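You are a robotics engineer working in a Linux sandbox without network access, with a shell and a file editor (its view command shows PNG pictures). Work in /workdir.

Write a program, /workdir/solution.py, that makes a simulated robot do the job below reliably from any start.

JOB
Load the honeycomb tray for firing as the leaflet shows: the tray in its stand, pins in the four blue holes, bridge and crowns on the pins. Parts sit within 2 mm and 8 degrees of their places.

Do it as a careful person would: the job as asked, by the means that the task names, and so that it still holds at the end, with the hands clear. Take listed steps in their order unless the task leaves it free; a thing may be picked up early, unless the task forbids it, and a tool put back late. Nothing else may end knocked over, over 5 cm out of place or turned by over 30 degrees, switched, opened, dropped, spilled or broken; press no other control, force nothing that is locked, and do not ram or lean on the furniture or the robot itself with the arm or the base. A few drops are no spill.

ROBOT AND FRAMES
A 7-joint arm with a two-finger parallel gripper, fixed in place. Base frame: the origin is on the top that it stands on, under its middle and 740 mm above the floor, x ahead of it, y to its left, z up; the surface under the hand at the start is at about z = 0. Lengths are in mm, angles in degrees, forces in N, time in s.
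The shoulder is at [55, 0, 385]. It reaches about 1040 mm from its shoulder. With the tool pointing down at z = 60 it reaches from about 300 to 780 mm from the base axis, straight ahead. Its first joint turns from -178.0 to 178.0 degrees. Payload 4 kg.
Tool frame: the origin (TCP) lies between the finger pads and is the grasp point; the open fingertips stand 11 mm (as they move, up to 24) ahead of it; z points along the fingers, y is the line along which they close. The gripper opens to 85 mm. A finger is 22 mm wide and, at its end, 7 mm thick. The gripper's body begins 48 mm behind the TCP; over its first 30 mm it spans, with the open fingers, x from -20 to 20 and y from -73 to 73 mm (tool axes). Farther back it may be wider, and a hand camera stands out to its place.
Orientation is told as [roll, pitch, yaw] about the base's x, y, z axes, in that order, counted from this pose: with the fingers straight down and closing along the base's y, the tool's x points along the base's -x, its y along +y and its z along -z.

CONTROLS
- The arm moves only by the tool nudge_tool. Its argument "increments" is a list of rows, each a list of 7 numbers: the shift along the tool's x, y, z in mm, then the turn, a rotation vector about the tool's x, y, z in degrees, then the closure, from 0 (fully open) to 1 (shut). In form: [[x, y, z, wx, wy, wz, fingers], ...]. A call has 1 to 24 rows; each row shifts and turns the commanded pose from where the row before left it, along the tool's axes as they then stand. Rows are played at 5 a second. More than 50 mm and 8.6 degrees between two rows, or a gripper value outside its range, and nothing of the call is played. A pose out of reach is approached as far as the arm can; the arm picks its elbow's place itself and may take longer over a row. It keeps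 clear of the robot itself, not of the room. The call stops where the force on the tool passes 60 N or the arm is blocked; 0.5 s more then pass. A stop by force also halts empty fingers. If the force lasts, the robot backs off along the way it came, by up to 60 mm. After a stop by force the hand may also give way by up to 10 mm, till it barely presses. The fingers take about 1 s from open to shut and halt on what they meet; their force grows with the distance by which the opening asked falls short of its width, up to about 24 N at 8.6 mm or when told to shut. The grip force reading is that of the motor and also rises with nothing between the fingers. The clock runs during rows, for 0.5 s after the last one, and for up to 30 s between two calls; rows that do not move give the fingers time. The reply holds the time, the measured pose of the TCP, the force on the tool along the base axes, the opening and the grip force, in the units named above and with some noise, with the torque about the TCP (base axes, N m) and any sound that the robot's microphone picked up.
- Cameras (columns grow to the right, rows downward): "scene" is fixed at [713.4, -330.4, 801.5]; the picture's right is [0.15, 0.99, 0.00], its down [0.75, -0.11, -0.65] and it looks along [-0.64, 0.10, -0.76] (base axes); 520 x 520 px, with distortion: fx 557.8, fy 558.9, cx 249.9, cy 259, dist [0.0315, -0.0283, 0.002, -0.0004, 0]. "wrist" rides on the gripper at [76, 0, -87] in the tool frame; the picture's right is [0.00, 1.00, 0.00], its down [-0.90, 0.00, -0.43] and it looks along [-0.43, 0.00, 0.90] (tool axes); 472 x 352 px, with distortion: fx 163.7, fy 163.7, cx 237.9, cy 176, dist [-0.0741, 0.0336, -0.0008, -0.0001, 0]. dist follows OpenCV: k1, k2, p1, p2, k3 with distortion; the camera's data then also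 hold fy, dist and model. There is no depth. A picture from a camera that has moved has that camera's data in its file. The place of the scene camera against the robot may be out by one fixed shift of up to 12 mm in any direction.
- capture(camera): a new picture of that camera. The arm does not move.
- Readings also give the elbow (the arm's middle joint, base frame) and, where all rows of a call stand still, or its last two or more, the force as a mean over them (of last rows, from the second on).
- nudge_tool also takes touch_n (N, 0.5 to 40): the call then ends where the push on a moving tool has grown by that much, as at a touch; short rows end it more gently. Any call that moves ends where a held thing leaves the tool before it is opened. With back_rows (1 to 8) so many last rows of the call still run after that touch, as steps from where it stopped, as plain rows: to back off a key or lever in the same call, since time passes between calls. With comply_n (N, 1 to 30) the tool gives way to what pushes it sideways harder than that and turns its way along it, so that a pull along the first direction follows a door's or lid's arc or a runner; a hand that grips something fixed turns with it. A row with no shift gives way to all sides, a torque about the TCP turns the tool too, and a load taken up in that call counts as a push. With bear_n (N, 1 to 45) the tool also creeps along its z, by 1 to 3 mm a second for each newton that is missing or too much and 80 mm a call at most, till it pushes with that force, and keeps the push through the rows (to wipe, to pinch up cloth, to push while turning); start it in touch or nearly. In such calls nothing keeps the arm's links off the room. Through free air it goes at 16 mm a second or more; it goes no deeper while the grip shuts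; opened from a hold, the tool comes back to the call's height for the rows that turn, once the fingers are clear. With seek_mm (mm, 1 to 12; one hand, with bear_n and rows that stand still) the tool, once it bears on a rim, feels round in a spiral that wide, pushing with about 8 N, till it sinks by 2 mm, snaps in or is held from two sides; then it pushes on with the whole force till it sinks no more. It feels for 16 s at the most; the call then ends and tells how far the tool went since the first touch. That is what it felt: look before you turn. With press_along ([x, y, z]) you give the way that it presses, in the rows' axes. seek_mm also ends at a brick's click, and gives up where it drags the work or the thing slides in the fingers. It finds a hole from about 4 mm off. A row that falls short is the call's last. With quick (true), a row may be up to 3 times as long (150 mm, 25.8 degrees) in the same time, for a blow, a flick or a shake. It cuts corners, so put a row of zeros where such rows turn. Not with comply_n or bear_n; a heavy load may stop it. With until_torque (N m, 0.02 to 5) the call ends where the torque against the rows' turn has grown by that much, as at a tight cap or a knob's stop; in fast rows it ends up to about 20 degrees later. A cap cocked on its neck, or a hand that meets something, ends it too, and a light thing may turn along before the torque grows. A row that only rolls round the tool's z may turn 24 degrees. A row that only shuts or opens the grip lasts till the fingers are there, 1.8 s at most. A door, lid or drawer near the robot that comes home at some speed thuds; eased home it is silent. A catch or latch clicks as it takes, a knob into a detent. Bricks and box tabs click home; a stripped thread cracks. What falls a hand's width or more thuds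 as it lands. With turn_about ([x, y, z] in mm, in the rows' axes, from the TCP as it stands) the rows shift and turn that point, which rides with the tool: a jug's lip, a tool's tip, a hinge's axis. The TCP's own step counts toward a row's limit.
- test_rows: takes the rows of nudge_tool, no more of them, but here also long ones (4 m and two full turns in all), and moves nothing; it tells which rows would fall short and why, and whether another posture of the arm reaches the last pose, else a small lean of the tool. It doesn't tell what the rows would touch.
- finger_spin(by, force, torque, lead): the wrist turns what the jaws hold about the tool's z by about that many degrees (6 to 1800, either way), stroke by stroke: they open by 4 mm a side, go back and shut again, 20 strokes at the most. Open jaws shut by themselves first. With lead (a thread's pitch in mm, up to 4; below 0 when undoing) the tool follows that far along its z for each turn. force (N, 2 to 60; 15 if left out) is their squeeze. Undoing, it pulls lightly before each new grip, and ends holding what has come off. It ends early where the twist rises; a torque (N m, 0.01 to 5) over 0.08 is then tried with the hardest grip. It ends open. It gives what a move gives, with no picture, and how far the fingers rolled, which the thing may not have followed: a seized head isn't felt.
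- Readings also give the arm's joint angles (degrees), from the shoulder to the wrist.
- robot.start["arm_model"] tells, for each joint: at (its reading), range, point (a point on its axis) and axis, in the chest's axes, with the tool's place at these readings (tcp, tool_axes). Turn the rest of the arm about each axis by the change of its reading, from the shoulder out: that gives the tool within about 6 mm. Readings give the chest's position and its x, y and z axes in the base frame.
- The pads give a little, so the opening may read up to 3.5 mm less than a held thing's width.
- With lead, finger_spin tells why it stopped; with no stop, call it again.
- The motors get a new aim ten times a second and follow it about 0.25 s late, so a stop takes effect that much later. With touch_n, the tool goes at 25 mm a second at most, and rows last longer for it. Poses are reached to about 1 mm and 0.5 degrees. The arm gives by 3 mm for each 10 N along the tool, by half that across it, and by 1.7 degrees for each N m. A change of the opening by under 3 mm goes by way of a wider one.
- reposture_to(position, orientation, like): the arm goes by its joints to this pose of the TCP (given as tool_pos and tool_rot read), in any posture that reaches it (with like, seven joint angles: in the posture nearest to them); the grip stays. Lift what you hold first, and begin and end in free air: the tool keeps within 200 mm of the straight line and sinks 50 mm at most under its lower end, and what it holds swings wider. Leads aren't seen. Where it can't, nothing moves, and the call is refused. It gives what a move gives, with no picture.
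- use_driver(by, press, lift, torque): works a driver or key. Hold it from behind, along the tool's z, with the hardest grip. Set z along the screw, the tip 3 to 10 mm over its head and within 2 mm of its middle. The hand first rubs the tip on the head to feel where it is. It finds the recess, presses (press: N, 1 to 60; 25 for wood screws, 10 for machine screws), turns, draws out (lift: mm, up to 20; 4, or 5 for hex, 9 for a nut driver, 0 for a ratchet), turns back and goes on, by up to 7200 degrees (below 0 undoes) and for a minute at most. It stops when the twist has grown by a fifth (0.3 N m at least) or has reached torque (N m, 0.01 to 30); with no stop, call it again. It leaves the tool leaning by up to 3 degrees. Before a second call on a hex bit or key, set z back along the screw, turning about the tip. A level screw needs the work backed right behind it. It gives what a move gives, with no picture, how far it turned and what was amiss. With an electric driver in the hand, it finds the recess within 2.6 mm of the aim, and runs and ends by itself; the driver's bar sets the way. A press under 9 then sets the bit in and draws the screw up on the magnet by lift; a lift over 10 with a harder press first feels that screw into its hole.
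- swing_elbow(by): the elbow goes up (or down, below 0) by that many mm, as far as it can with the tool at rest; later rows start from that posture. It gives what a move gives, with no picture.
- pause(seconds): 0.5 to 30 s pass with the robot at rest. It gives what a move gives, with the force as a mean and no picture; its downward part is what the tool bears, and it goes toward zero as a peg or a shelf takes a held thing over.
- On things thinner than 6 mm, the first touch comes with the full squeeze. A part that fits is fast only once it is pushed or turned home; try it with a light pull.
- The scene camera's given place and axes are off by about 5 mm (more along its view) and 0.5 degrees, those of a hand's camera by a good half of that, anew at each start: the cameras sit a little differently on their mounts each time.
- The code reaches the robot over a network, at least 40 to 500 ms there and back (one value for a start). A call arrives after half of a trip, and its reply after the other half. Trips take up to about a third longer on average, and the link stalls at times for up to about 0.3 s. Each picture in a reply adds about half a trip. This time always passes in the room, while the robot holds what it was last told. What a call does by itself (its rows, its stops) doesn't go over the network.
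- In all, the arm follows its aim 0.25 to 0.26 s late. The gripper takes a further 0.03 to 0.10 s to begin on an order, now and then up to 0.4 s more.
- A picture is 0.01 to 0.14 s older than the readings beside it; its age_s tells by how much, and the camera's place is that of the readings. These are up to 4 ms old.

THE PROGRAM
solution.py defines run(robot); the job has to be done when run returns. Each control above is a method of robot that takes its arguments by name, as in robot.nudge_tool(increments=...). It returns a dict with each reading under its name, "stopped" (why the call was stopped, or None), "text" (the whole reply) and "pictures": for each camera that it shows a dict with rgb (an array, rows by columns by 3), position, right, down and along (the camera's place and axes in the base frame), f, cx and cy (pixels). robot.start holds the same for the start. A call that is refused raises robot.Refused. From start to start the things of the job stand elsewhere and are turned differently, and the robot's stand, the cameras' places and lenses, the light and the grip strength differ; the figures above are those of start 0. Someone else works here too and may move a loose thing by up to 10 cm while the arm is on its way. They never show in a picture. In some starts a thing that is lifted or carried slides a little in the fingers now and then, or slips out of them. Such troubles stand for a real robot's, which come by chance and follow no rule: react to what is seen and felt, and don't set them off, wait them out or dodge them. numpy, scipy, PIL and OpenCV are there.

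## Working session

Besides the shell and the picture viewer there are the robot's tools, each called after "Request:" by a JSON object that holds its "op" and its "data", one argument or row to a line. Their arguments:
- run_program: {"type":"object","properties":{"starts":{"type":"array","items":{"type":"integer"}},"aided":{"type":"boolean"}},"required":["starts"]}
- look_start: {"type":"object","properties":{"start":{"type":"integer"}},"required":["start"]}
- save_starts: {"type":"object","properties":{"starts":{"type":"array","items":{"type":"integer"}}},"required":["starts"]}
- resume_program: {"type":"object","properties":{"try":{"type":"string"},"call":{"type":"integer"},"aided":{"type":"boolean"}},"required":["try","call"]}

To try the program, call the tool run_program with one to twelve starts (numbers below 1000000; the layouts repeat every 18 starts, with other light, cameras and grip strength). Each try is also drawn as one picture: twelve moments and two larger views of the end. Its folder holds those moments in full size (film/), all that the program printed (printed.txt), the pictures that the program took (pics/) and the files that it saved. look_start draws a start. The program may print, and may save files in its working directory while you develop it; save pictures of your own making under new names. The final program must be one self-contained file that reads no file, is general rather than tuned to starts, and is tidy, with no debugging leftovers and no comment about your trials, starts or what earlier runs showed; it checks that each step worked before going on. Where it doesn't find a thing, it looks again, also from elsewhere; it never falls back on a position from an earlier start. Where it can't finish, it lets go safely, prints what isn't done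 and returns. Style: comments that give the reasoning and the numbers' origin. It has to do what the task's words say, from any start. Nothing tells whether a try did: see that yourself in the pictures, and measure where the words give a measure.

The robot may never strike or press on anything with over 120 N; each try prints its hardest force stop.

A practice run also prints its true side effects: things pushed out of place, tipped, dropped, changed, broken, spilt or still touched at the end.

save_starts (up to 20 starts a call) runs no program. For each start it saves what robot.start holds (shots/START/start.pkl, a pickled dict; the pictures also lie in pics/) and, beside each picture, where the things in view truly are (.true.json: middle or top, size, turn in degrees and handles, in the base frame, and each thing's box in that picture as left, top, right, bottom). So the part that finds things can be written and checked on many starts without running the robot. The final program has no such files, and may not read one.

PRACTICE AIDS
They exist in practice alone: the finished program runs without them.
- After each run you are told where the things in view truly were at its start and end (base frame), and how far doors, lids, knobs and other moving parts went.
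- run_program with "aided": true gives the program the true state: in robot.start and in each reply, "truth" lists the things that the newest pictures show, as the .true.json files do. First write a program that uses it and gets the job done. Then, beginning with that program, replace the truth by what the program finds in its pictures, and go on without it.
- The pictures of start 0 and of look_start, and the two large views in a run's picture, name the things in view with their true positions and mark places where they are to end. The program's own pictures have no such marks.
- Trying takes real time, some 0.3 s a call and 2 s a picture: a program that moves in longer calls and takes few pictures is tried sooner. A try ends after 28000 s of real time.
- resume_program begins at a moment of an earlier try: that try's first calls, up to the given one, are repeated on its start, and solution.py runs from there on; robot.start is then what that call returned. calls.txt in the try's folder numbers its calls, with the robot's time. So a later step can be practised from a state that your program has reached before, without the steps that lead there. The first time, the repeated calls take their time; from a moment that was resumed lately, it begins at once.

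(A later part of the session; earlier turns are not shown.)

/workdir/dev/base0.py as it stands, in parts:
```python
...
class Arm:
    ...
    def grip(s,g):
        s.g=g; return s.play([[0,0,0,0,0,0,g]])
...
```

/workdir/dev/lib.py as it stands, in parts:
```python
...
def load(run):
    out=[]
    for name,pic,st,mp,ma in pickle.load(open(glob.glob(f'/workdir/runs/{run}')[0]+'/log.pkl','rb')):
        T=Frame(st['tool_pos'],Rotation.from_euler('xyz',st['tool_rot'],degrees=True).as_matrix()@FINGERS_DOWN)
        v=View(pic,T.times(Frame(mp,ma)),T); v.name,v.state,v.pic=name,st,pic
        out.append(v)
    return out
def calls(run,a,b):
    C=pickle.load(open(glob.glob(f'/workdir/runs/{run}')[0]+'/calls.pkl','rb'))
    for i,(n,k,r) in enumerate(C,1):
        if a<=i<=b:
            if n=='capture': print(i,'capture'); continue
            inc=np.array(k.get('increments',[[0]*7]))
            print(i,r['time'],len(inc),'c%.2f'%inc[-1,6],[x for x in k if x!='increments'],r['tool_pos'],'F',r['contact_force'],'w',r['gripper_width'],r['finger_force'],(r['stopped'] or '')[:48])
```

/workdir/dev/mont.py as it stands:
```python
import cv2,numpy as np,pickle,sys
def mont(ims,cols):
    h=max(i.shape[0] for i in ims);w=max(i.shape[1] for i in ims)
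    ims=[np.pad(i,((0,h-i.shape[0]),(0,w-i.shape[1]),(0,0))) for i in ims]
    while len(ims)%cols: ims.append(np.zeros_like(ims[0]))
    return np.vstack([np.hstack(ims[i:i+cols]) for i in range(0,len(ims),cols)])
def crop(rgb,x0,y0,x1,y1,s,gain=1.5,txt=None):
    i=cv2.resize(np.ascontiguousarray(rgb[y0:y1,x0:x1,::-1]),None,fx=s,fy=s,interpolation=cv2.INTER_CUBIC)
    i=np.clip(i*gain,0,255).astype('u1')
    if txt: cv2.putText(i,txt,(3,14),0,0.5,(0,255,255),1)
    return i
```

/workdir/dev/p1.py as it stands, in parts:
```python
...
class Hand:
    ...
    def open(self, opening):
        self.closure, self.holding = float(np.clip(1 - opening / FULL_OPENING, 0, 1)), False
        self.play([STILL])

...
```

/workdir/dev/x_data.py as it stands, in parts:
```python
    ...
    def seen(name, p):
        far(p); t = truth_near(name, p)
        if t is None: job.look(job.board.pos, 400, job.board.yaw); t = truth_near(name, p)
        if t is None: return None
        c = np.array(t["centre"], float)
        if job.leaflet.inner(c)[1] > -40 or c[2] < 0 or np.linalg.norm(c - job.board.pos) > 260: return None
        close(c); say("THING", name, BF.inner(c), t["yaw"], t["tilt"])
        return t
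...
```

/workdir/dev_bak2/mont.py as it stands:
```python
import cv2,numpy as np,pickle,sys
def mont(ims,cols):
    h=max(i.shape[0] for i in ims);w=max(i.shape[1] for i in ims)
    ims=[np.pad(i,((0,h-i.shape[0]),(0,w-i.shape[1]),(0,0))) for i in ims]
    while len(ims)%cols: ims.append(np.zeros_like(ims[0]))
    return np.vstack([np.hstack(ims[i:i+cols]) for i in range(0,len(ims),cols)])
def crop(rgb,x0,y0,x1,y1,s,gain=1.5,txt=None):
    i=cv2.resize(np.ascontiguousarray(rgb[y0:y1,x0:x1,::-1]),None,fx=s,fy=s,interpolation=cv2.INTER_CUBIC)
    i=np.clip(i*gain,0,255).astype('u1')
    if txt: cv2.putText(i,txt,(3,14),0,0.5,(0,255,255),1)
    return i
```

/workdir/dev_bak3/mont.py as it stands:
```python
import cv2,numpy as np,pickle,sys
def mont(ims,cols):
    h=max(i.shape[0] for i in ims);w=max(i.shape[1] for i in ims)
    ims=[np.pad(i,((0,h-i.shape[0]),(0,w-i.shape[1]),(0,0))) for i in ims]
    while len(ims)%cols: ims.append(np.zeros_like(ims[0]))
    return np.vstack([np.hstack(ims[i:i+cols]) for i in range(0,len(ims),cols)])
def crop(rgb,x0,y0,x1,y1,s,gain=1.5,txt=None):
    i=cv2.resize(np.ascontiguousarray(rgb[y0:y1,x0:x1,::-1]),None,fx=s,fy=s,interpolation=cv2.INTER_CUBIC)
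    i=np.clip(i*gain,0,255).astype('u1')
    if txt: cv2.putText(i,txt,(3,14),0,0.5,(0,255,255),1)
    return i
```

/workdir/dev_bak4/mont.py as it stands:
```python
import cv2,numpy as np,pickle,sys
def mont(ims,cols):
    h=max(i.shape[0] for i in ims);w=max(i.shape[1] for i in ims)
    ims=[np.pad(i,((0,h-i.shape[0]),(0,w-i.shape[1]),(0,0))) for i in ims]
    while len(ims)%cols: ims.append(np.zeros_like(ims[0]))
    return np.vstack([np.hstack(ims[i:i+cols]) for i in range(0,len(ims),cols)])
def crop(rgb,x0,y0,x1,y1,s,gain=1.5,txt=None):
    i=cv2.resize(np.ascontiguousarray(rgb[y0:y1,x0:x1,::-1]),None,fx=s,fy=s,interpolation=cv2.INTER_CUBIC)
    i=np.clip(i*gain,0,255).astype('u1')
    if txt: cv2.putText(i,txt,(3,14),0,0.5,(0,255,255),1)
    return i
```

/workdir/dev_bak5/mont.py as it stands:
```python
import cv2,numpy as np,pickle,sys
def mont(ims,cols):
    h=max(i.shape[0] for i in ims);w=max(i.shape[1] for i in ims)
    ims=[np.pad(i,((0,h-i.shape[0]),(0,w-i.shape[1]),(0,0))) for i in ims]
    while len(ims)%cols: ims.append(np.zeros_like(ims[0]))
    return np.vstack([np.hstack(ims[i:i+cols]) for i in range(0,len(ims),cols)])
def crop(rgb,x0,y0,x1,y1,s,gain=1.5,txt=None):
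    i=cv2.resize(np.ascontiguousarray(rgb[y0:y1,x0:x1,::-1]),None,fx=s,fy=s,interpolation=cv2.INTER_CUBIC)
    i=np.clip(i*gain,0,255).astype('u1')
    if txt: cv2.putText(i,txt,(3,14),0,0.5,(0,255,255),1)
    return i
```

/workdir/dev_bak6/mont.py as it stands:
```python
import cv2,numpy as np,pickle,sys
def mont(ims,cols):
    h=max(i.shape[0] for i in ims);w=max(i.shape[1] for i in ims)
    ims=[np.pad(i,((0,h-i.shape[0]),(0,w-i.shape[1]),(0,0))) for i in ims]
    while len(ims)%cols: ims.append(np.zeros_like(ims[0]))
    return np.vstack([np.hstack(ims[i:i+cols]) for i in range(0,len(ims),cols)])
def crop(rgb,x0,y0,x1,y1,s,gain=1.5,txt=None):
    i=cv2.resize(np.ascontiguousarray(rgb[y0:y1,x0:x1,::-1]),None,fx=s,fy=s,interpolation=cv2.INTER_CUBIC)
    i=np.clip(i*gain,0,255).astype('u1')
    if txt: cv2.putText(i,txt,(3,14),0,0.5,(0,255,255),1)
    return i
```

Request:
{"op": "run_program", "data": {
  "starts": [174,175,176,177,178,179,180,181,182,183,184,185]
}}

```text
start 174: the program ran to its end; ended at 332 s after 212 calls; force stops 0; side effects: none; picture: runs/052_start174/film.png
truly, at the start (base frame, mm): honeycomb tray middle [314.0, -470.0, 10.0], turned 30.0 degrees; firing pin middle [226.0, -453.0, 20.0], turned -45.0 degrees; firing pin middle [204.0, -430.0, 20.0], turned -45.0 degrees; firing pin middle [181.0, -407.0, 20.0], turned -45.0 degrees; firing pin middle [249.0, -475.0, 20.0], turned -45.0 degrees; unglazed crown middle [57.0, -283.0, 19.0], turned 135.0 degrees; unglazed crown middle [28.0, -254.0, 19.0], turned 135.0 degrees; porcelain bridge middle [85.0, -226.0, 19.0], turned 135.0 degrees; steel tray stand middle [145.0, -322.0, 16.0], turned 135.0 degrees; firing board middle [145.0, -322.0, 10.0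], turned 135.0 degrees; folded teal shirt middle [470.0, -652.0, 29.0], turned 136.0 degrees; folded teal shirt middle [467.0, -659.0, 9.0], turned 134.0 degrees
truly, at the end (base frame, mm): honeycomb tray middle [145.0, -322.0, 29.0], turned 135.0 degrees; firing pin middle [141.0, -339.0, 40.0], turned -46.0 degrees; firing pin middle [128.0, -326.0, 40.0], turned -46.0 degrees; firing pin middle [145.0, -301.0, 40.0], turned -45.0 degrees; firing pin middle [166.0, -322.0, 40.0], turned -45.0 degrees; unglazed crown middle [145.0, -301.0, 51.0], turned 134.0 degrees; unglazed crown middle [166.0, -323.0, 51.0], turned 134.0 degrees; porcelain bridge middle [134.0, -333.0, 51.0], turned 135.0 degrees; steel tray stand middle [145.0, -322.0, 16.0], turned 135.0 degrees; firing board middle [145.0, -322.0, 10.0], turned 135.0 degrees; leaflet middle [-115.0, -450.0, 133.0], turned 144.0 degrees

start 175: the program ran to its end; ended at 379 s after 212 calls; force stops 0; side effects: none; picture: runs/052_start175/film.png
truly, at the start (base frame, mm): honeycomb tray middle [314.0, -361.0, 11.0], turned -176.0 degrees; firing pin middle [226.0, -453.0, 20.0], turned -45.0 degrees; firing pin middle [204.0, -430.0, 20.0], turned -45.0 degrees; firing pin middle [181.0, -407.0, 20.0], turned -45.0 degrees; firing pin middle [249.0, -475.0, 20.0], turned -45.0 degrees; unglazed crown middle [57.0, -283.0, 19.0], turned 135.0 degrees; unglazed crown middle [28.0, -254.0, 19.0], turned 135.0 degrees; porcelain bridge middle [85.0, -226.0, 19.0], turned 135.0 degrees; steel tray stand middle [145.0, -322.0, 16.0], turned 135.0 degrees; firing board middle [145.0, -322.0, 10.0], turned 135.0 degrees; folded teal shirt middle [470.0, -652.0, 29.0], turned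 136.0 degrees; folded teal shirt middle [467.0, -659.0, 9.0], turned 134.0 degrees
truly, at the end (base frame, mm): honeycomb tray middle [145.0, -322.0, 29.0], turned 135.0 degrees; firing pin middle [145.0, -300.0, 40.0], turned -45.0 degrees; firing pin middle [141.0, -339.0, 40.0], turned -45.0 degrees; firing pin middle [128.0, -326.0, 40.0], turned -44.0 degrees; firing pin middle [166.0, -322.0, 40.0], turned -45.0 degrees; unglazed crown middle [167.0, -322.0, 51.0], turned 134.0 degrees; unglazed crown middle [145.0, -300.0, 51.0], turned 134.0 degrees; porcelain bridge middle [134.0, -332.0, 51.0], turned 136.0 degrees; steel tray stand middle [145.0, -322.0, 16.0], turned 135.0 degrees; firing board middle [145.0, -322.0, 10.0], turned 135.0 degrees; leaflet middle [-86.0, -459.0, 133.0], turned 128.0 degrees

start 176: the program ran to its end; ended at 356 s after 211 calls; force stops 0; side effects: none; picture: runs/052_start176/film.png
truly, at the start (base frame, mm): honeycomb tray middle [322.0, -314.0, 7.0], turned 106.0 degrees; firing pin middle [226.0, -452.0, 20.0], turned -45.0 degrees; firing pin middle [204.0, -430.0, 20.0], turned -45.0 degrees; firing pin middle [181.0, -407.0, 20.0], turned -45.0 degrees; firing pin middle [249.0, -475.0, 20.0], turned -45.0 degrees; unglazed crown middle [57.0, -283.0, 19.0], turned 135.0 degrees; unglazed crown middle [29.0, -254.0, 19.0], turned 135.0 degrees; porcelain bridge middle [85.0, -226.0, 19.0], turned 135.0 degrees; steel tray stand middle [145.0, -322.0, 16.0], turned 135.0 degrees; firing board middle [145.0, -322.0, 10.0], turned 135.0 degrees; leaflet middle [-20.0, -547.0, 133.0], turned 135.0 degrees; folded teal shirt middle [470.0, -652.0, 29.0], turned 136.0 degrees; folded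 teal shirt middle [467.0, -659.0, 9.0], turned 134.0 degrees
truly, at the end (base frame, mm): honeycomb tray middle [145.0, -321.0, 29.0], turned 135.0 degrees; unglazed crown middle [145.0, -300.0, 51.0], turned 135.0 degrees; unglazed crown middle [166.0, -321.0, 51.0], turned 135.0 degrees; porcelain bridge middle [134.0, -332.0, 51.0], turned 137.0 degrees; steel tray stand middle [145.0, -322.0, 16.0], turned 135.0 degrees; firing board middle [145.0, -322.0, 10.0], turned 135.0 degrees; leaflet middle [-20.0, -547.0, 133.0], turned 135.0 degrees

start 177: the program ran to its end; ended at 381 s after 211 calls; force stops 0; side effects: none; picture: runs/052_start177/film.png
truly, at the start (base frame, mm): honeycomb tray middle [147.0, -450.0, 11.0], turned -134.0 degrees; firing pin middle [226.0, -452.0, 20.0], turned -45.0 degrees; firing pin middle [204.0, -430.0, 20.0], turned -45.0 degrees; firing pin middle [181.0, -407.0, 20.0], turned -45.0 degrees; firing pin middle [249.0, -475.0, 20.0], turned -45.0 degrees; unglazed crown middle [57.0, -283.0, 19.0], turned 135.0 degrees; unglazed crown middle [29.0, -254.0, 19.0], turned 135.0 degrees; porcelain bridge middle [85.0, -226.0, 19.0], turned 135.0 degrees; leaflet middle [2.0, -530.0, 133.0], turned 134.0 degrees; steel tray stand middle [145.0, -322.0, 16.0], turned 135.0 degrees; firing board middle [145.0, -322.0, 10.0], turned 135.0 degrees
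truly, at the end (base frame, mm): honeycomb tray middle [145.0, -322.0, 29.0], turned 135.0 degrees; unglazed crown middle [146.0, -301.0, 51.0], turned 134.0 degrees; unglazed crown middle [167.0, -322.0, 51.0], turned 134.0 degrees; porcelain bridge middle [135.0, -332.0, 51.0], turned 136.0 degrees; steel tray stand middle [145.0, -322.0, 16.0], turned 135.0 degrees; firing board middle [145.0, -322.0, 10.0], turned 135.0 degrees; leaflet middle [2.0, -530.0, 133.0], turned 134.0 degrees

start 178: the program ran to its end; ended at 380 s after 209 calls; force stops 0; side effects: none; picture: runs/052_start178/film.png
truly, at the start (base frame, mm): honeycomb tray middle [314.0, -420.0, 13.0], turned -74.0 degrees; firing pin middle [226.0, -453.0, 20.0], turned -45.0 degrees; firing pin middle [204.0, -430.0, 20.0], turned -45.0 degrees; firing pin middle [181.0, -407.0, 20.0], turned -45.0 degrees; firing pin middle [249.0, -475.0, 20.0], turned -45.0 degrees; unglazed crown middle [57.0, -283.0, 19.0], turned 135.0 degrees; unglazed crown middle [28.0, -254.0, 19.0], turned 135.0 degrees; porcelain bridge middle [85.0, -226.0, 19.0], turned 135.0 degrees; folded teal shirt middle [470.0, -652.0, 29.0], turned 136.0 degrees; folded teal shirt middle [467.0, -659.0, 9.0], turned 134.0 degrees
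truly, at the end (base frame, mm): honeycomb tray middle [145.0, -322.0, 29.0], turned 135.0 degrees; firing pin middle [145.0, -301.0, 40.0], turned -45.0 degrees; firing pin middle [141.0, -339.0, 40.0], turned -45.0 degrees; firing pin middle [166.0, -322.0, 40.0], turned -45.0 degrees; unglazed crown middle [145.0, -301.0, 51.0], turned 134.0 degrees; unglazed crown middle [167.0, -322.0, 51.0], turned 135.0 degrees; porcelain bridge middle [135.0, -333.0, 51.0], turned 136.0 degrees; steel tray stand middle [145.0, -322.0, 16.0], turned 135.0 degrees; firing board middle [145.0, -322.0, 10.0], turned 135.0 degrees; leaflet middle [-50.0, -523.0, 133.0], turned 141.0 degrees

start 179: the program ran to its end; ended at 406 s after 213 calls; force stops 0; side effects: none; picture: runs/052_start179/film.png
truly, at the start (base frame, mm): honeycomb tray middle [327.0, -456.0, 10.0], turned -51.0 degrees; firing pin middle [226.0, -452.0, 20.0], turned -45.0 degrees; firing pin middle [204.0, -430.0, 20.0], turned -45.0 degrees; firing pin middle [181.0, -407.0, 20.0], turned -45.0 degrees; firing pin middle [249.0, -475.0, 20.0], turned -45.0 degrees; unglazed crown middle [57.0, -283.0, 19.0], turned 135.0 degrees; unglazed crown middle [29.0, -254.0, 19.0], turned 135.0 degrees; porcelain bridge middle [85.0, -226.0, 19.0], turned 135.0 degrees; leaflet middle [-49.0, -489.0, 133.0], turned 127.0 degrees; steel tray stand middle [145.0, -322.0, 16.0], turned 135.0 degrees; firing board middle [145.0, -322.0, 10.0], turned 135.0 degrees
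truly, at the end (base frame, mm): honeycomb tray middle [145.0, -322.0, 29.0], turned 135.0 degrees; firing pin middle [141.0, -339.0, 40.0], turned -43.0 degrees; unglazed crown middle [146.0, -300.0, 51.0], turned 135.0 degrees; unglazed crown middle [167.0, -322.0, 51.0], turned 134.0 degrees; porcelain bridge middle [135.0, -332.0, 51.0], turned 136.0 degrees; steel tray stand middle [145.0, -322.0, 16.0], turned 135.0 degrees; firing board middle [145.0, -322.0, 10.0], turned 135.0 degrees; leaflet middle [-49.0, -489.0, 133.0], turned 127.0 degrees

start 180: the program ran to its end; ended at 371 s after 217 calls; force stops 0; side effects: none; picture: runs/052_start180/film.png
truly, at the start (base frame, mm): honeycomb tray middle [226.0, -206.0, 7.0], turned -5.0 degrees; firing pin middle [226.0, -452.0, 20.0], turned -45.0 degrees; firing pin middle [204.0, -430.0, 20.0], turned -45.0 degrees; firing pin middle [181.0, -407.0, 20.0], turned -45.0 degrees; firing pin middle [249.0, -475.0, 20.0], turned -45.0 degrees; unglazed crown middle [57.0, -283.0, 19.0], turned 135.0 degrees; unglazed crown middle [29.0, -254.0, 19.0], turned 135.0 degrees; porcelain bridge middle [85.0, -226.0, 19.0], turned 135.0 degrees
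truly, at the end (base frame, mm): honeycomb tray middle [145.0, -322.0, 29.0], turned 135.0 degrees; unglazed crown middle [145.0, -301.0, 51.0], turned 135.0 degrees; unglazed crown middle [166.0, -322.0, 51.0], turned 134.0 degrees; porcelain bridge middle [134.0, -333.0, 51.0], turned 136.0 degrees; steel tray stand middle [145.0, -322.0, 16.0], turned 135.0 degrees; firing board middle [145.0, -322.0, 10.0], turned 135.0 degrees; leaflet middle [-29.0, -507.0, 133.0], turned 133.0 degrees

start 181: the program ran to its end; ended at 346 s after 207 calls; force stops 0; side effects: none; picture: runs/052_start181/film.png
truly, at the start (base frame, mm): honeycomb tray middle [358.0, -341.0, 7.0], turned -13.0 degrees; firing pin middle [226.0, -452.0, 20.0], turned -45.0 degrees; firing pin middle [204.0, -430.0, 20.0], turned -45.0 degrees; firing pin middle [181.0, -407.0, 20.0], turned -45.0 degrees; firing pin middle [249.0, -475.0, 20.0], turned -45.0 degrees; unglazed crown middle [57.0, -283.0, 19.0], turned 135.0 degrees; unglazed crown middle [29.0, -254.0, 19.0], turned 135.0 degrees; porcelain bridge middle [85.0, -226.0, 19.0], turned 135.0 degrees; leaflet middle [-138.0, -420.0, 133.0], turned 141.0 degrees; steel tray stand middle [145.0, -322.0, 16.0], turned 135.0 degrees; firing board middle [145.0, -322.0, 10.0], turned 135.0 degrees
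truly, at the end (base frame, mm): honeycomb tray middle [145.0, -322.0, 29.0], turned 135.0 degrees; firing pin middle [141.0, -339.0, 40.0], turned -45.0 degrees; unglazed crown middle [146.0, -301.0, 51.0], turned 135.0 degrees; unglazed crown middle [167.0, -322.0, 51.0], turned 134.0 degrees; porcelain bridge middle [135.0, -333.0, 51.0], turned 136.0 degrees; steel tray stand middle [145.0, -322.0, 16.0], turned 135.0 degrees; firing board middle [145.0, -322.0, 10.0], turned 135.0 degrees; leaflet middle [-138.0, -420.0, 133.0], turned 141.0 degrees

start 182: the program ran to its end; ended at 347 s after 205 calls; force stops 0; side effects: none; picture: runs/052_start182/film.png
truly, at the start (base frame, mm): honeycomb tray middle [212.0, -525.0, 10.0], turned 37.0 degrees; firing pin middle [226.0, -452.0, 20.0], turned -45.0 degrees; firing pin middle [204.0, -430.0, 20.0], turned -45.0 degrees; firing pin middle [181.0, -407.0, 20.0], turned -45.0 degrees; firing pin middle [249.0, -475.0, 20.0], turned -45.0 degrees; unglazed crown middle [57.0, -283.0, 19.0], turned 135.0 degrees; unglazed crown middle [29.0, -254.0, 19.0], turned 135.0 degrees; porcelain bridge middle [85.0, -226.0, 19.0], turned 135.0 degrees; leaflet middle [-74.0, -487.0, 133.0], turned 135.0 degrees; steel tray stand middle [145.0, -322.0, 16.0], turned 135.0 degrees; firing board middle [145.0, -322.0, 10.0], turned 135.0 degrees
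truly, at the end (base frame, mm): honeycomb tray middle [146.0, -322.0, 29.0], turned 135.0 degrees; firing pin middle [129.0, -326.0, 40.0], turned -45.0 degrees; firing pin middle [167.0, -322.0, 40.0], turned -45.0 degrees; unglazed crown middle [146.0, -300.0, 51.0], turned 134.0 degrees; unglazed crown middle [168.0, -322.0, 51.0], turned 134.0 degrees; porcelain bridge middle [135.0, -332.0, 51.0], turned 137.0 degrees; steel tray stand middle [145.0, -322.0, 16.0], turned 135.0 degrees; firing board middle [145.0, -322.0, 10.0], turned 135.0 degrees; leaflet middle [-74.0, -487.0, 133.0], turned 135.0 degrees

start 183: the program ran to its end; ended at 329 s after 209 calls; force stops 0; side effects: none; picture: runs/052_start183/film.png
truly, at the start (base frame, mm): honeycomb tray middle [315.0, -431.0, 13.0], turned -8.0 degrees; firing pin middle [226.0, -452.0, 20.0], turned -45.0 degrees; firing pin middle [204.0, -430.0, 20.0], turned -45.0 degrees; firing pin middle [181.0, -407.0, 20.0], turned -45.0 degrees; firing pin middle [249.0, -475.0, 20.0], turned -45.0 degrees; unglazed crown middle [57.0, -283.0, 19.0], turned 135.0 degrees; unglazed crown middle [29.0, -254.0, 19.0], turned 135.0 degrees; porcelain bridge middle [85.0, -226.0, 19.0], turned 135.0 degrees; leaflet middle [-117.0, -452.0, 133.0], turned 127.0 degrees; steel tray stand middle [145.0, -322.0, 16.0], turned 135.0 degrees; firing board middle [145.0, -322.0, 10.0], turned 135.0 degrees
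truly, at the end (base frame, mm): honeycomb tray middle [145.0, -321.0, 29.0], turned 135.0 degrees; unglazed crown middle [145.0, -300.0, 51.0], turned 135.0 degrees; unglazed crown middle [167.0, -321.0, 51.0], turned 135.0 degrees; porcelain bridge middle [135.0, -332.0, 51.0], turned 136.0 degrees; steel tray stand middle [145.0, -322.0, 16.0], turned 135.0 degrees; firing board middle [145.0, -322.0, 10.0], turned 135.0 degrees; leaflet middle [-117.0, -452.0, 133.0], turned 127.0 degrees

start 184: the program ran to its end; ended at 487 s after 267 calls; force stops 0; side effects: none; picture: runs/052_start184/film.png
truly, at the start (base frame, mm): honeycomb tray middle [199.0, -198.0, 7.0], turned -11.0 degrees; firing pin middle [226.0, -452.0, 20.0], turned -45.0 degrees; firing pin middle [204.0, -430.0, 20.0], turned -45.0 degrees; firing pin middle [181.0, -407.0, 20.0], turned -45.0 degrees; firing pin middle [249.0, -475.0, 20.0], turned -45.0 degrees; unglazed crown middle [57.0, -283.0, 19.0], turned 135.0 degrees; unglazed crown middle [29.0, -254.0, 19.0], turned 135.0 degrees; porcelain bridge middle [85.0, -226.0, 19.0], turned 135.0 degrees; leaflet middle [-48.0, -476.0, 133.0], turned 147.0 degrees; steel tray stand middle [145.0, -322.0, 16.0], turned 135.0 degrees; firing board middle [145.0, -322.0, 10.0], turned 135.0 degrees
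truly, at the end (base frame, mm): honeycomb tray middle [146.0, -322.0, 29.0], turned 135.0 degrees; unglazed crown middle [146.0, -300.0, 51.0], turned 135.0 degrees; unglazed crown middle [167.0, -321.0, 51.0], turned 135.0 degrees; porcelain bridge middle [135.0, -332.0, 51.0], turned 137.0 degrees; steel tray stand middle [145.0, -322.0, 16.0], turned 135.0 degrees; firing board middle [145.0, -322.0, 10.0], turned 135.0 degrees; leaflet middle [-48.0, -476.0, 133.0], turned 147.0 degrees
Fetching a fallen bridge.

start 185: the program ran to its end; ended at 315 s after 194 calls; force stops 0; side effects: none; picture: runs/052_start185/film.png
truly, at the start (base frame, mm): honeycomb tray middle [26.0, -378.0, 7.0], turned 66.0 degrees; firing pin middle [226.0, -452.0, 20.0], turned -45.0 degrees; firing pin middle [204.0, -430.0, 20.0], turned -45.0 degrees; firing pin middle [181.0, -407.0, 20.0], turned -45.0 degrees; firing pin middle [249.0, -475.0, 20.0], turned -45.0 degrees; unglazed crown middle [57.0, -283.0, 19.0], turned 135.0 degrees; unglazed crown middle [29.0, -254.0, 19.0], turned 135.0 degrees; porcelain bridge middle [85.0, -226.0, 19.0], turned 135.0 degrees; steel tray stand middle [145.0, -322.0, 16.0], turned 135.0 degrees; firing board middle [145.0, -322.0, 10.0], turned 135.0 degrees; leaflet middle [-63.0, -513.0, 133.0], turned 138.0 degrees
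truly, at the end (base frame, mm): honeycomb tray middle [145.0, -321.0, 29.0], turned 135.0 degrees; unglazed crown middle [167.0, -321.0, 51.0], turned 136.0 degrees; unglazed crown middle [146.0, -300.0, 51.0], turned 134.0 degrees; porcelain bridge middle [135.0, -332.0, 51.0], turned 136.0 degrees; steel tray stand middle [145.0, -322.0, 16.0], turned 135.0 degrees; firing board middle [145.0, -322.0, 10.0], turned 135.0 degrees; leaflet middle [-63.0, -513.0, 133.0], turned 138.0 degrees
```

```bash
cd /workdir && python3 - <<'E'
import json,glob,os,sys,cv2,numpy as np
sys.path.insert(0,'dev')
from mont import mont
s='052_start184'
fs=sorted(glob.glob(f'/workdir/runs/{s}/pics/*wrist.json'))
print(' '.join(f"{os.path.basename(f)[:3]}:({','.join('%.0f'%v for v in json.load(open(f))['position'])})" for f in fs))
ims=[]
for f in fs:
    d=json.load(open(f)); p=np.array(d['position'])
    n=int(os.path.basename(f)[:3])
    if np.hypot(p[0]-75,p[1]+235)<45 or n>180:
        im=cv2.imread(f.replace('.json','.png'))[20:200,130:345]
        im=np.clip(cv2.resize(im,None,fx=1.6,fy=1.6,interpolation=cv2.INTER_CUBIC)*1.4,0,255).astype('u1')
        cv2.putText(im,str(n),(3,14),0,0.5,(0,255,255),1); ims.append(im)
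cv2.imwrite('pics/m184.png',mont(ims[:16],4))
E
```

```text
000:(-211,-440,388) 004:(-143,-456,419) 007:(212,-396,411) 009:(216,-394,410) 012:(222,-232,205) 016:(198,-200,185) 020:(199,-195,185) 023:(260,-290,159) 025:(146,-323,182) 029:(146,-322,184) 031:(69,-244,183) 034:(219,-396,183) 036:(262,-439,182) 041:(139,-186,192) 045:(139,-186,121) 052:(188,-367,166) 063:(154,-364,201) 066:(145,-321,185) 070:(145,-323,181) 074:(172,-427,158) 077:(145,-325,192) 081:(221,-396,194) 084:(70,-250,192) 088:(294,-470,194) 091:(144,-322,193) 093:(182,-411,182) 112:(146,-322,195) 114:(204,-433,181) 137:(144,-324,194) 139:(228,-453,180) 160:(145,-324,191) 163:(248,-475,186) 182:(145,-323,191) 184:(86,-226,184) 207:(144,-324,194) 209:(145,-320,192) 211:(86,-226,183) 215:(145,-324,194) 218:(220,-398,192) 221:(69,-249,191) 224:(295,-472,194) 244:(267,-392,138) 264:(144,-324,192) 266:(56,-284,183) 285:(144,-322,192) 287:(28,-256,183) 304:(144,-323,193)
```

View /workdir/pics/m184.png

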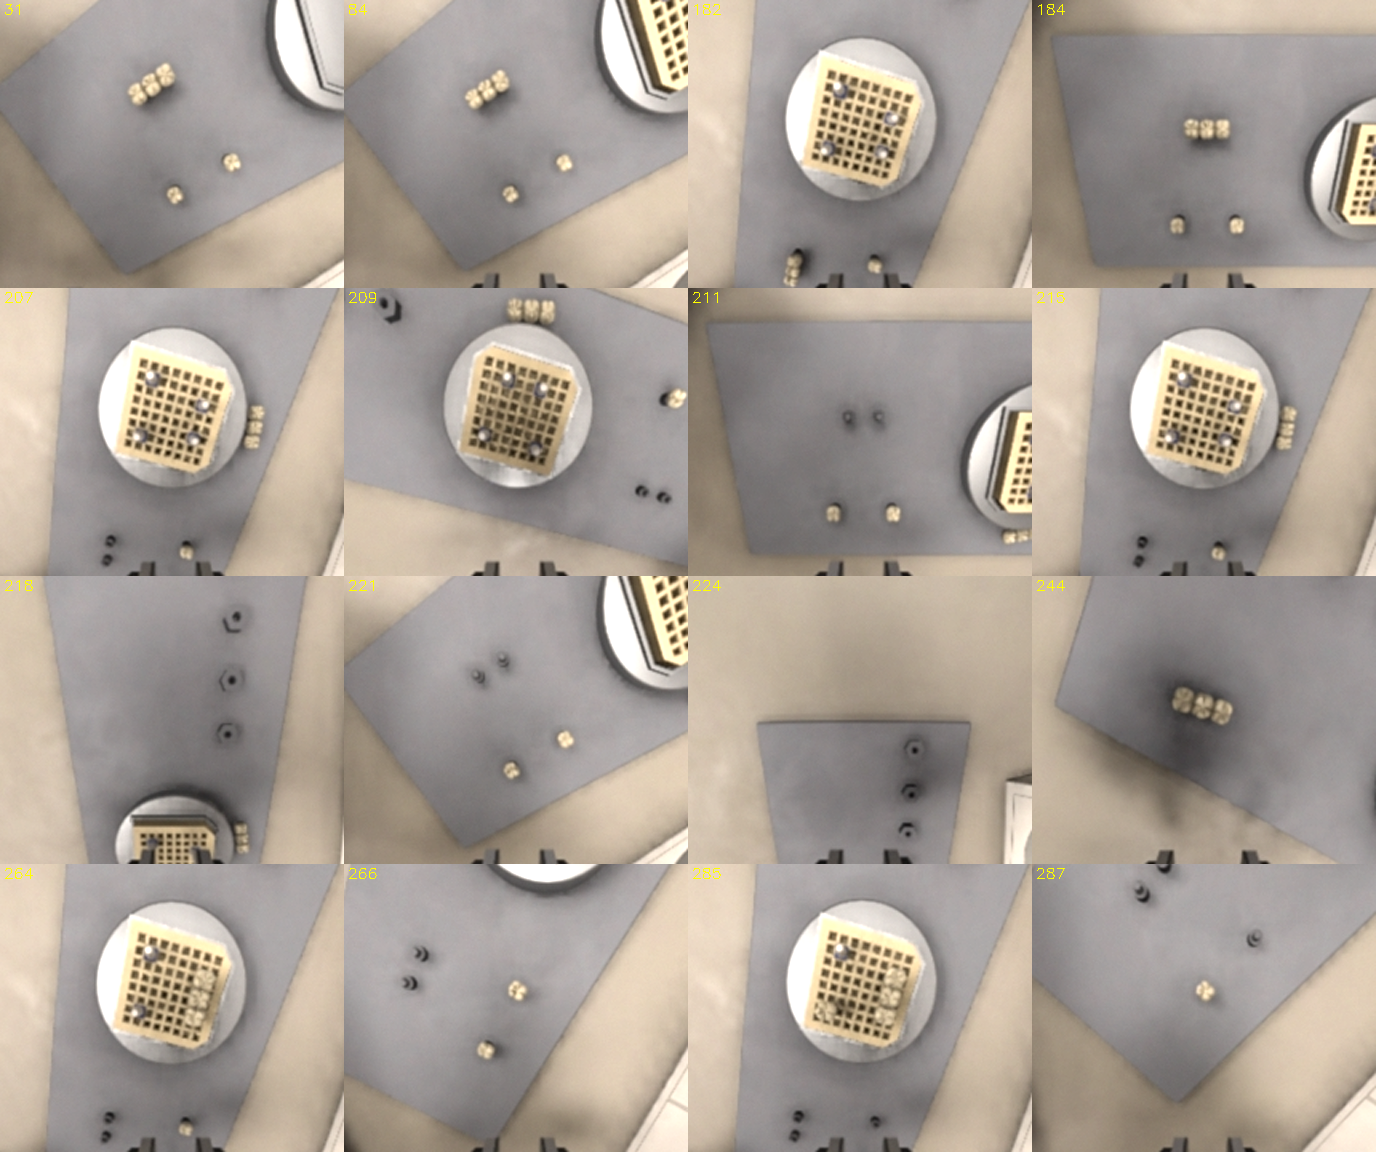

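```bash
cd /workdir && cp solution.py final_v4.py && sed -n 183,209p runs/052_start184/calls.txt; echo; sed -n 244,265p runs/052_start184/calls.txt
cat > solution.py <<'E'
def run(robot):
    s = robot.start
    print({k: v for k, v in s.items() if k not in ("pictures", "arm_model", "truth", "text")})
    r = robot.capture(camera="wrist")
    robot.capture(camera="scene")
    for t in r.get("truth") or []:
        print(t)
E
```

```text
183 341.2 s nudge_tool
184 343.0 s nudge_tool
185 343.2 s capture
186 345.4 s nudge_tool
187 348.2 s nudge_tool
188 348.4 s capture
189 350.5 s nudge_tool
190 353.6 s nudge_tool
191 353.7 s capture
192 359.4 s nudge_tool
193 362.5 s nudge_tool
194 364.8 s nudge_tool
195 365.9 s nudge_tool
196 369.6 s nudge_tool
197 370.7 s nudge_tool
198 371.9 s nudge_tool
199 373.4 s nudge_tool
200 375.1 s nudge_tool
201 377.2 s nudge_tool
202 380.1 s nudge_tool
203 383.0 s nudge_tool
204 384.1 s nudge_tool
205 385.1 s nudge_tool
206 387.1 s nudge_tool
207 388.6 s nudge_tool
208 389.9 s nudge_tool
209 390.1 s capture

244 448.9 s nudge_tool
245 450.2 s nudge_tool
246 452.0 s nudge_tool
247 452.2 s capture
248 455.0 s nudge_tool
249 455.2 s capture
250 456.7 s nudge_tool
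251 459.2 s nudge_tool
252 461.2 s nudge_tool
253 462.3 s nudge_tool
254 465.8 s nudge_tool
255 467.6 s nudge_tool
256 469.0 s nudge_tool
257 470.8 s nudge_tool
258 472.9 s nudge_tool
259 475.2 s nudge_tool
260 477.8 s nudge_tool
261 479.1 s nudge_tool
262 480.3 s nudge_tool
263 481.2 s nudge_tool
264 483.0 s nudge_tool
265 483.2 s capture
```

Request:
{"op": "resume_program", "data": {
  "try": "052_start184",
  "call": 202,
  "aided": true
}}

```text
start 184: the program ran to its end; ended at 362 s after 2 calls; force stops 0; side effects: none; picture: runs/053_start184/film.png
truly, at the start (base frame, mm): honeycomb tray middle [199.0, -198.0, 7.0], turned -11.0 degrees; firing pin middle [226.0, -452.0, 20.0], turned -45.0 degrees; firing pin middle [204.0, -430.0, 20.0], turned -45.0 degrees; firing pin middle [181.0, -407.0, 20.0], turned -45.0 degrees; firing pin middle [249.0, -475.0, 20.0], turned -45.0 degrees; unglazed crown middle [57.0, -283.0, 19.0], turned 135.0 degrees; unglazed crown middle [29.0, -254.0, 19.0], turned 135.0 degrees; porcelain bridge middle [85.0, -226.0, 19.0], turned 135.0 degrees; leaflet middle [-48.0, -476.0, 133.0], turned 147.0 degrees; steel tray stand middle [145.0, -322.0, 16.0], turned 135.0 degrees; firing board middle [145.0, -322.0, 10.0], turned 135.0 degrees
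truly, at the end (base frame, mm): honeycomb tray middle [145.0, -322.0, 29.0], turned 135.0 degrees; firing pin middle [145.0, -300.0, 40.0], turned -45.0 degrees; firing pin middle [141.0, -339.0, 40.0], turned -43.0 degrees; firing pin middle [166.0, -322.0, 40.0], turned -45.0 degrees; unglazed crown middle [57.0, -283.0, 19.0], turned 135.0 degrees; unglazed crown middle [29.0, -254.0, 19.0], turned 135.0 degrees; porcelain bridge middle [134.0, -332.0, 51.0], turned 136.0 degrees; steel tray stand middle [145.0, -322.0, 16.0], turned 135.0 degrees; firing board middle [145.0, -322.0, 10.0], turned 135.0 degrees; leaflet middle [-48.0, -476.0, 133.0], turned 147.0 degrees; folded teal shirt middle [470.0, -652.0, 29.0], turned 136.0 degrees; folded teal shirt middle [467.0, -659.0, 9.0], turned 134.0 degrees
{'stopped': None, 'time': 361.4, 'tool_pos': [266.5, -398.1, 48.1], 'tool_rot': [0.6, -0.1, 55.4], 'contact_force': [-0.3, -0.2, -0.4], 'moment': [0.0, 0.01, -0.03], 'gripper_width': 0.0, 'finger_force': 23.9, 'joint angles': [-53.7, 51.8, 13.3, 106.1, -24.5, 25.4, -40.1], 'elbow': [251.9, -270.1, 644.4], "joints allow a turn about the tool's z of": [170.0, -300.0], 'chest position': [0.0, -0.2, 384.8], 'chest axes': [[1.0, 0.0, 0.0], [0.0, 1.0, 0.0], [0.0, 0.0, 1.0]]}
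{'name': 'honeycomb tray', 'centre': [145.0, -322.0, 29.0], 'size': [56.0, 56.0, 13.0], 'yaw': 135.0, 'tilt': 0, 'foot_top_z': [22.0, 35.0]}
{'name': 'firing pin', 'centre': [145.0, -300.0, 40.0], 'size': [5.0, 5.0, 25.0], 'yaw': -45.0, 'tilt': 0, 'foot_top_z': [27.0, 52.0]}
{'name': 'firing pin', 'centre': [141.0, -339.0, 40.0], 'size': [5.0, 5.0, 25.0], 'yaw': -43.0, 'tilt': 0, 'foot_top_z': [27.0, 52.0]}
{'name': 'firing pin', 'centre': [128.0, -326.0, 40.0], 'size': [5.0, 5.0, 25.0], 'yaw': -64.0, 'tilt': 0, 'foot_top_z': [27.0, 52.0]}
{'name': 'firing pin', 'centre': [166.0, -322.0, 40.0], 'size': [5.0, 5.0, 25.0], 'yaw': -45.0, 'tilt': 0, 'foot_top_z': [27.0, 52.0]}
{'name': 'unglazed crown', 'centre': [57.0, -283.0, 19.0], 'size': [8.0, 10.0, 9.0], 'yaw': 135.0, 'tilt': 0, 'foot_top_z': [14.0, 23.0]}
{'name': 'unglazed crown', 'centre': [29.0, -254.0, 19.0], 'size': [8.0, 10.0, 9.0], 'yaw': 135.0, 'tilt': 0, 'foot_top_z': [14.0, 23.0]}
{'name': 'porcelain bridge', 'centre': [134.0, -332.0, 51.0], 'size': [26.0, 10.0, 9.0], 'yaw': 136.0, 'tilt': 0, 'foot_top_z': [46.0, 56.0]}
{'name': 'steel tray stand', 'centre': [145.0, -322.0, 16.0], 'size': [92.0, 92.0, 20.0], 'yaw': 135.0, 'tilt': 0, 'foot_top_z': [6.0, 27.0]}
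{'name': 'firing board', 'centre': [145.0, -322.0, 10.0], 'size': [400.0, 150.0, 19.0], 'yaw': 135.0, 'tilt': 0, 'foot_top_z': [0.0, 19.0]}
{'name': 'leaflet', 'centre': [-48.0, -476.0, 133.0], 'size': [420.0, 193.0, 265.0], 'yaw': 147.0, 'tilt': 0, 'foot_top_z': [0.0, 265.0]}
{'name': 'folded teal shirt', 'centre': [470.0, -652.0, 29.0], 'size': [286.0, 372.0, 20.0], 'yaw': 136.0, 'tilt': 0, 'foot_top_z': [16.0, 41.0]}
{'name': 'folded teal shirt', 'centre': [467.0, -659.0, 9.0], 'size': [286.0, 372.0, 20.0], 'yaw': 134.0, 'tilt': 0, 'foot_top_z': [-4.0, 22.0]}
```

```bash
cd /workdir && python3 - <<'E'
import glob,os
s='052_start184'
L=[l.split() for l in open(f'runs/{s}/calls.txt')]
caps=[int(l[0]) for l in L if l[-1]=='capture']
pics=[os.path.basename(f)[:-4] for f in sorted(glob.glob(f'runs/{s}/pics/*.png')) if not os.path.basename(f).startswith('000')]
print(list(zip(caps,pics)))
E
sed -n 155,183p runs/052_start184/calls.txt; ls runs/052_start184/film
```

```text
[(2, '002_scene'), (4, '004_wrist'), (6, '007_wrist'), (8, '009_wrist'), (10, '012_wrist'), (13, '016_wrist'), (16, '020_wrist'), (18, '023_wrist'), (20, '025_wrist'), (23, '029_wrist'), (25, '031_wrist'), (27, '034_wrist'), (29, '036_wrist'), (33, '041_wrist'), (36, '045_wrist'), (41, '052_wrist'), (50, '063_wrist'), (52, '066_wrist'), (55, '070_wrist'), (58, '074_wrist'), (61, '077_wrist'), (64, '081_wrist'), (67, '084_wrist'), (70, '088_wrist'), (73, '091_wrist'), (75, '093_wrist'), (91, '112_wrist'), (93, '114_wrist'), (113, '137_wrist'), (115, '139_wrist'), (134, '160_wrist'), (136, '163_wrist'), (153, '182_wrist'), (155, '184_wrist'), (175, '207_wrist'), (177, '209_wrist'), (179, '211_wrist'), (182, '215_wrist'), (185, '218_wrist'), (188, '221_wrist'), (191, '224_wrist'), (209, '244_wrist'), (228,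 '264_wrist'), (230, '266_wrist'), (247, '285_wrist'), (249, '287_wrist'), (265, '304_wrist')]
155 273.0 s capture
156 274.5 s nudge_tool
157 278.0 s nudge_tool
158 280.1 s nudge_tool
159 281.2 s nudge_tool
160 284.7 s nudge_tool
161 290.4 s nudge_tool
162 292.0 s nudge_tool
163 293.7 s nudge_tool
164 295.4 s nudge_tool
165 296.5 s nudge_tool
166 298.4 s nudge_tool
167 299.4 s nudge_tool
168 301.4 s nudge_tool
169 302.6 s nudge_tool
170 319.9 s nudge_tool
171 320.9 s nudge_tool
172 322.2 s nudge_tool
173 323.1 s nudge_tool
174 324.7 s nudge_tool
175 324.9 s capture
176 329.0 s nudge_tool
177 329.2 s capture
178 334.8 s nudge_tool
179 334.9 s capture
180 335.9 s nudge_tool
181 338.9 s nudge_tool
182 339.1 s capture
183 341.2 s nudge_tool
00_0s.png
01_26s.png
02_48s.png
03_81s.png
04_112s.png
05_143s.png
06_171s.png
07_215s.png
08_269s.png
09_339s.png
10_403s.png
11_487s.png
```

```bash
cd /workdir && wc -l runs/053_start184/calls.txt; sed -n 150,178p runs/053_start184/calls.txt; python3 - <<'E'
import glob,os
# durations of the calls between the look at the bridge and the next inspection, in other runs
for d in sorted(glob.glob('runs/052_*'))+sorted(glob.glob('runs/049_*')):
    L=[l.split() for l in open(d+'/calls.txt')]
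    caps=[i for i,l in enumerate(L) if l[-1]=='capture']
    a,b=caps[-6],caps[-5]
    if d.endswith('184'): a,b=154,174
    print(d[-3:],' '.join('%.1f'%(float(L[i][1])-float(L[i-1][1])) for i in range(a+1,b+1)))
E
```

```text
204 runs/053_start184/calls.txt
150 261.6 s nudge_tool
151 262.7 s nudge_tool
152 264.5 s nudge_tool
153 264.6 s capture
154 268.5 s nudge_tool
155 268.7 s capture
156 270.2 s nudge_tool
157 273.7 s nudge_tool
158 275.8 s nudge_tool
159 276.8 s nudge_tool
160 280.3 s nudge_tool
161 281.5 s nudge_tool
162 283.2 s nudge_tool
163 284.9 s nudge_tool
164 286.6 s nudge_tool
165 287.6 s nudge_tool
166 289.5 s nudge_tool
167 290.6 s nudge_tool
168 293.1 s nudge_tool
169 294.3 s nudge_tool
170 300.9 s nudge_tool
171 302.1 s nudge_tool
172 303.4 s nudge_tool
173 304.8 s nudge_tool
174 306.4 s nudge_tool
175 306.6 s capture
176 310.6 s nudge_tool
177 310.9 s capture
178 316.4 s nudge_tool
174 1.4 3.4 2.0 1.0 3.4 1.0 1.4 1.4 1.6 1.0 1.8 2.6 1.0 1.2 1.3 1.6 0.1
175 1.7 3.6 2.2 1.2 3.6 1.4 1.6 1.6 1.9 1.2 2.2 1.2 1.2 1.2 1.2 2.4 1.3 1.4 1.0 1.7 0.3
176 1.5 3.5 2.1 1.2 1.1 3.6 1.8 1.5 1.7 1.7 1.1 2.0 1.1 1.1 1.1 2.8 1.1 1.3 0.9 1.6 0.2
177 1.6 3.5 2.1 3.6 1.4 1.6 1.6 1.8 1.2 2.2 2.7 1.2 1.4 1.0 1.7 0.3
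178 1.7 3.5 2.2 3.6 1.2 1.6 1.8 1.8 1.3 2.0 2.7 1.2 1.4 1.5 1.8 0.3
179 1.7 3.5 2.4 3.6 5.8 1.7 1.8 1.8 2.2 2.7 1.2 1.4 1.5 1.8 0.3
180 1.6 3.4 2.3 1.1 3.5 1.3 1.5 1.7 1.8 1.1 1.1 2.3 2.5 1.2 1.3 1.4 1.6 0.3
181 1.5 3.4 2.2 1.0 3.3 1.2 1.5 1.4 1.7 1.0 1.1 2.0 1.6 1.3 4.0 1.1 1.2 1.4 1.5 0.2
182 1.5 3.2 2.1 1.1 3.5 5.7 1.5 1.7 1.6 1.1 1.1 2.1 2.3 1.1 1.3 1.4 1.6 0.2
183 1.4 3.2 1.9 3.4 1.2 1.4 1.6 1.6 1.0 2.0 1.0 2.3 1.0 1.2 0.8 1.5 0.1
184 1.5 3.5 2.1 1.1 3.5 5.7 1.6 1.7 1.7 1.1 1.9 1.0 2.0 1.2 17.3 1.0 1.3 0.9 1.6 0.2
185 1.4 3.2 2.0 1.0 3.4 1.3 1.4 1.4 1.6 1.0 1.8 2.5 1.0 1.2 1.3 1.6 0.1
162 1.6 3.5 2.4 1.1 3.6 1.1 1.5 1.6 1.7 1.1 2.0 1.1 1.2 2.7 1.1 1.4 0.9 1.6 0.3
163 1.4 3.4 2.1 1.0 1.0 1.1 1.0 3.5 5.7 1.4 1.4 1.7 2.0 1.0 2.5 1.0 1.2 0.9 1.5 0.2
164 1.5 3.3 2.2 1.1 3.2 1.1 1.5 1.4 1.7 2.1 1.0 2.4 1.1 1.2 1.4 1.5 0.2
165 1.6 3.2 2.1 1.2 3.5 1.4 1.5 1.8 1.8 1.2 2.1 1.2 2.7 1.2 1.3 1.0 1.7 0.2
166 1.4 3.4 1.9 3.4 1.0 1.4 1.6 1.6 1.9 2.4 1.0 1.2 1.3 1.5 0.0
167 1.6 3.4 2.1 3.5 1.3 1.4 1.7 1.7 1.1 2.0 1.1 1.1 1.1 1.1 2.6 1.1 1.2 0.9 1.6 0.2
168 1.4 3.3 2.0 1.0 3.5 1.5 1.4 1.7 1.6 1.0 2.1 1.0 1.0 1.2 2.3 1.0 1.3 0.8 1.6 0.1
169 2.1 3.4 2.3 1.2 3.5 1.2 1.6 1.6 1.8 1.2 2.2 1.2 2.2 1.2 1.4 1.5 1.7 0.3
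170 1.5 3.4 2.1 3.3 5.7 1.4 1.5 1.6 1.1 1.1 1.8 1.1 2.5 1.0 1.3 0.8 1.6 0.2
171 1.7 3.5 2.2 1.2 3.4 1.5 1.6 1.8 1.8 1.3 2.2 1.9 1.5 3.9 1.2 1.5 1.5 1.8 0.3
172 1.4 3.2 1.9 1.0 1.0 0.9 1.0 3.4 1.1 1.4 1.6 1.5 1.0 1.8 2.6 0.9 1.2 1.3 1.5 0.0
173 1.5 3.5 2.1 3.6 1.3 1.5 1.7 1.8 2.1 2.7 1.1 1.3 0.9 1.6 0.3
```

```bash
cd /workdir && cp final_v4.py solution.py && cat > dev/t_seek.py <<'E'
import glob,re,sys,numpy as np,collections
n=collections.Counter(); rows=[]
for d in sorted(glob.glob('/workdir/runs/0*')):
    if int(d.split('/')[-1][:3])<int(sys.argv[1]): continue
    try: L=open(d+'/say.txt').read().split('\n')
    except: continue
    kind=None; fallen=False; downs=[]
    for i,l in enumerate(L):
        w=l.split(' ')[0]
        if w in('pin','crown','bridge'): kind=w; fallen=False; seen=l
        if w=='spot': fallen=True
        if w=='gripped': grip=l
        if w=='over':
            if fallen or not kind: continue
            k=i+1; seq=[]
            while L[k].startswith(('down','seek','  !')): seq.append(L[k]); k+=1
            nd=sum(s.startswith('down') for s in seq); sk=any('first touch' in s for s in seq)
            n[kind,nd,sk]+=1
            if (nd>1 or sk) and kind!='pin':
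                print(d[-12:],kind,'|',seen.split(']')[0][7:],'|',grip[8:42],'|',l,'|',' | '.join(re.sub(r'\] \[.*','',re.sub(r'.*row 3: (.{12}).*touch:',r'\1',s)) for s in seq), '|', L[k][:30])
print(sorted(n.items()))
E
python3 dev/t_seek.py 22 | cut -c1-290
```

```text
/022_start50 crown | 130.32 34.62 18.50 | 9.70 28.60 [-0.44 0.21 21.23] [-0. | over [0.15 -0.25 2.62] | down [0.54 -1.30 0.02 | down [0.55 -1.45 -0.08 | it sank and  [2.3, -0.4, -5.4] | seek [2.54 -2.20 -5.78 | inspect [2.00 2.00 2.00 2.00] 
/024_start60 crown | 90.14 34.72 18.50 | 9.40 28.50 [0.78 0.16 19.99] [-0.4 | over [-0.36 0.27 2.25] | down [-0.34 0.04 -1.75 | down [-0.56 -0.73 -2.85 | it sank and  [0.6, 0.2, -5.3] | seek [-0.07 -0.98 -8.65 | inspect [2.00 2.00 2.00 1.00] 
/025_start63 bridge | [110.56 -25.19 18.50 | 9.50 13.90 [-0.69 -0.08 22.03] [-0 | over [0.20 0.27 3.27] | down [0.64 -0.35 -0.84 | down [0.71 -1.53 -1.83 |   ! 208  the tool went since the first touch: [-0.2, 0.8, 0.0] | seek [0.74 -0.79 -6.25 | inspect [2.00 2.00 1.00 1.00] 
/025_start64 crown | 130.81 34.98 18.50 | 9.10 17.80 [-1.65 -0.25 20.47] [0. | over [0.30 -0.27 3.21] | down [1.10 -0.98 -1.79 | down [1.20 -1.47 -2.29 | it sank and  [0.8, 0.9, -5.7] | seek [1.89 -1.14 -8.20 | inspect [2.00 2.00 2.00 2.00] 
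/027_start75 bridge | [110.72 -25.07 18.50 | 10.00 26.40 [-0.53 0.54 21.59] [-0 | over [0.18 -0.35 3.60] | down [0.57 -1.80 -0.41 | down [0.77 -2.10 -0.41 | it sank and  [-1.6, 0.3, -5.3] | seek [-0.82 -1.95 -5.90 | inspect [2.00 2.00 1.00 1.00] 
/027_start77 bridge | [110.41 -25.31 18.50 | 9.90 17.50 [-0.03 -0.10 21.53] [-0 | over [-0.76 0.11 2.25] | down [-0.66 -0.29 -0.25 | down [-0.28 -0.87 -0.34 | it sank and  [2.2, 0.8, -5.0] | seek [2.04 -0.19 -5.55 | inspect [2.00 2.00 1.00 1.00] 
043_start140 bridge | [110.50 -25.24 18.50 | 9.40 14.30 [-0.46 0.04 21.77] [0.1 | over [0.29 0.28 3.71] | down [0.29 0.48 -0.09 | down [0.69 -0.42 -0.19 | it sank and  [-0.7, -1.1, -5.1] | seek [0.09 -1.62 -5.59 | PUSHED [[[-0.00 1.41 10.00] 13
043_start140 crown | 130.15 35.33 18.50 | 8.90 24.80 [-0.00 -0.23 20.61] [-0 | over [-0.29 0.19 2.82] | down [-0.09 -0.51 -0.38 | down [0.51 -1.51 -0.48 | it sank and  [0.2, -0.5, -5.1] | seek [0.81 -2.21 -5.78 | inspect [2.00 2.00 2.00 2.00] 
[(('bridge', 1, False), 36), (('bridge', 2, True), 4), (('crown', 1, False), 73), (('crown', 2, True), 4), (('pin', 1, False), 200), (('pin', 2, True), 7)]
```

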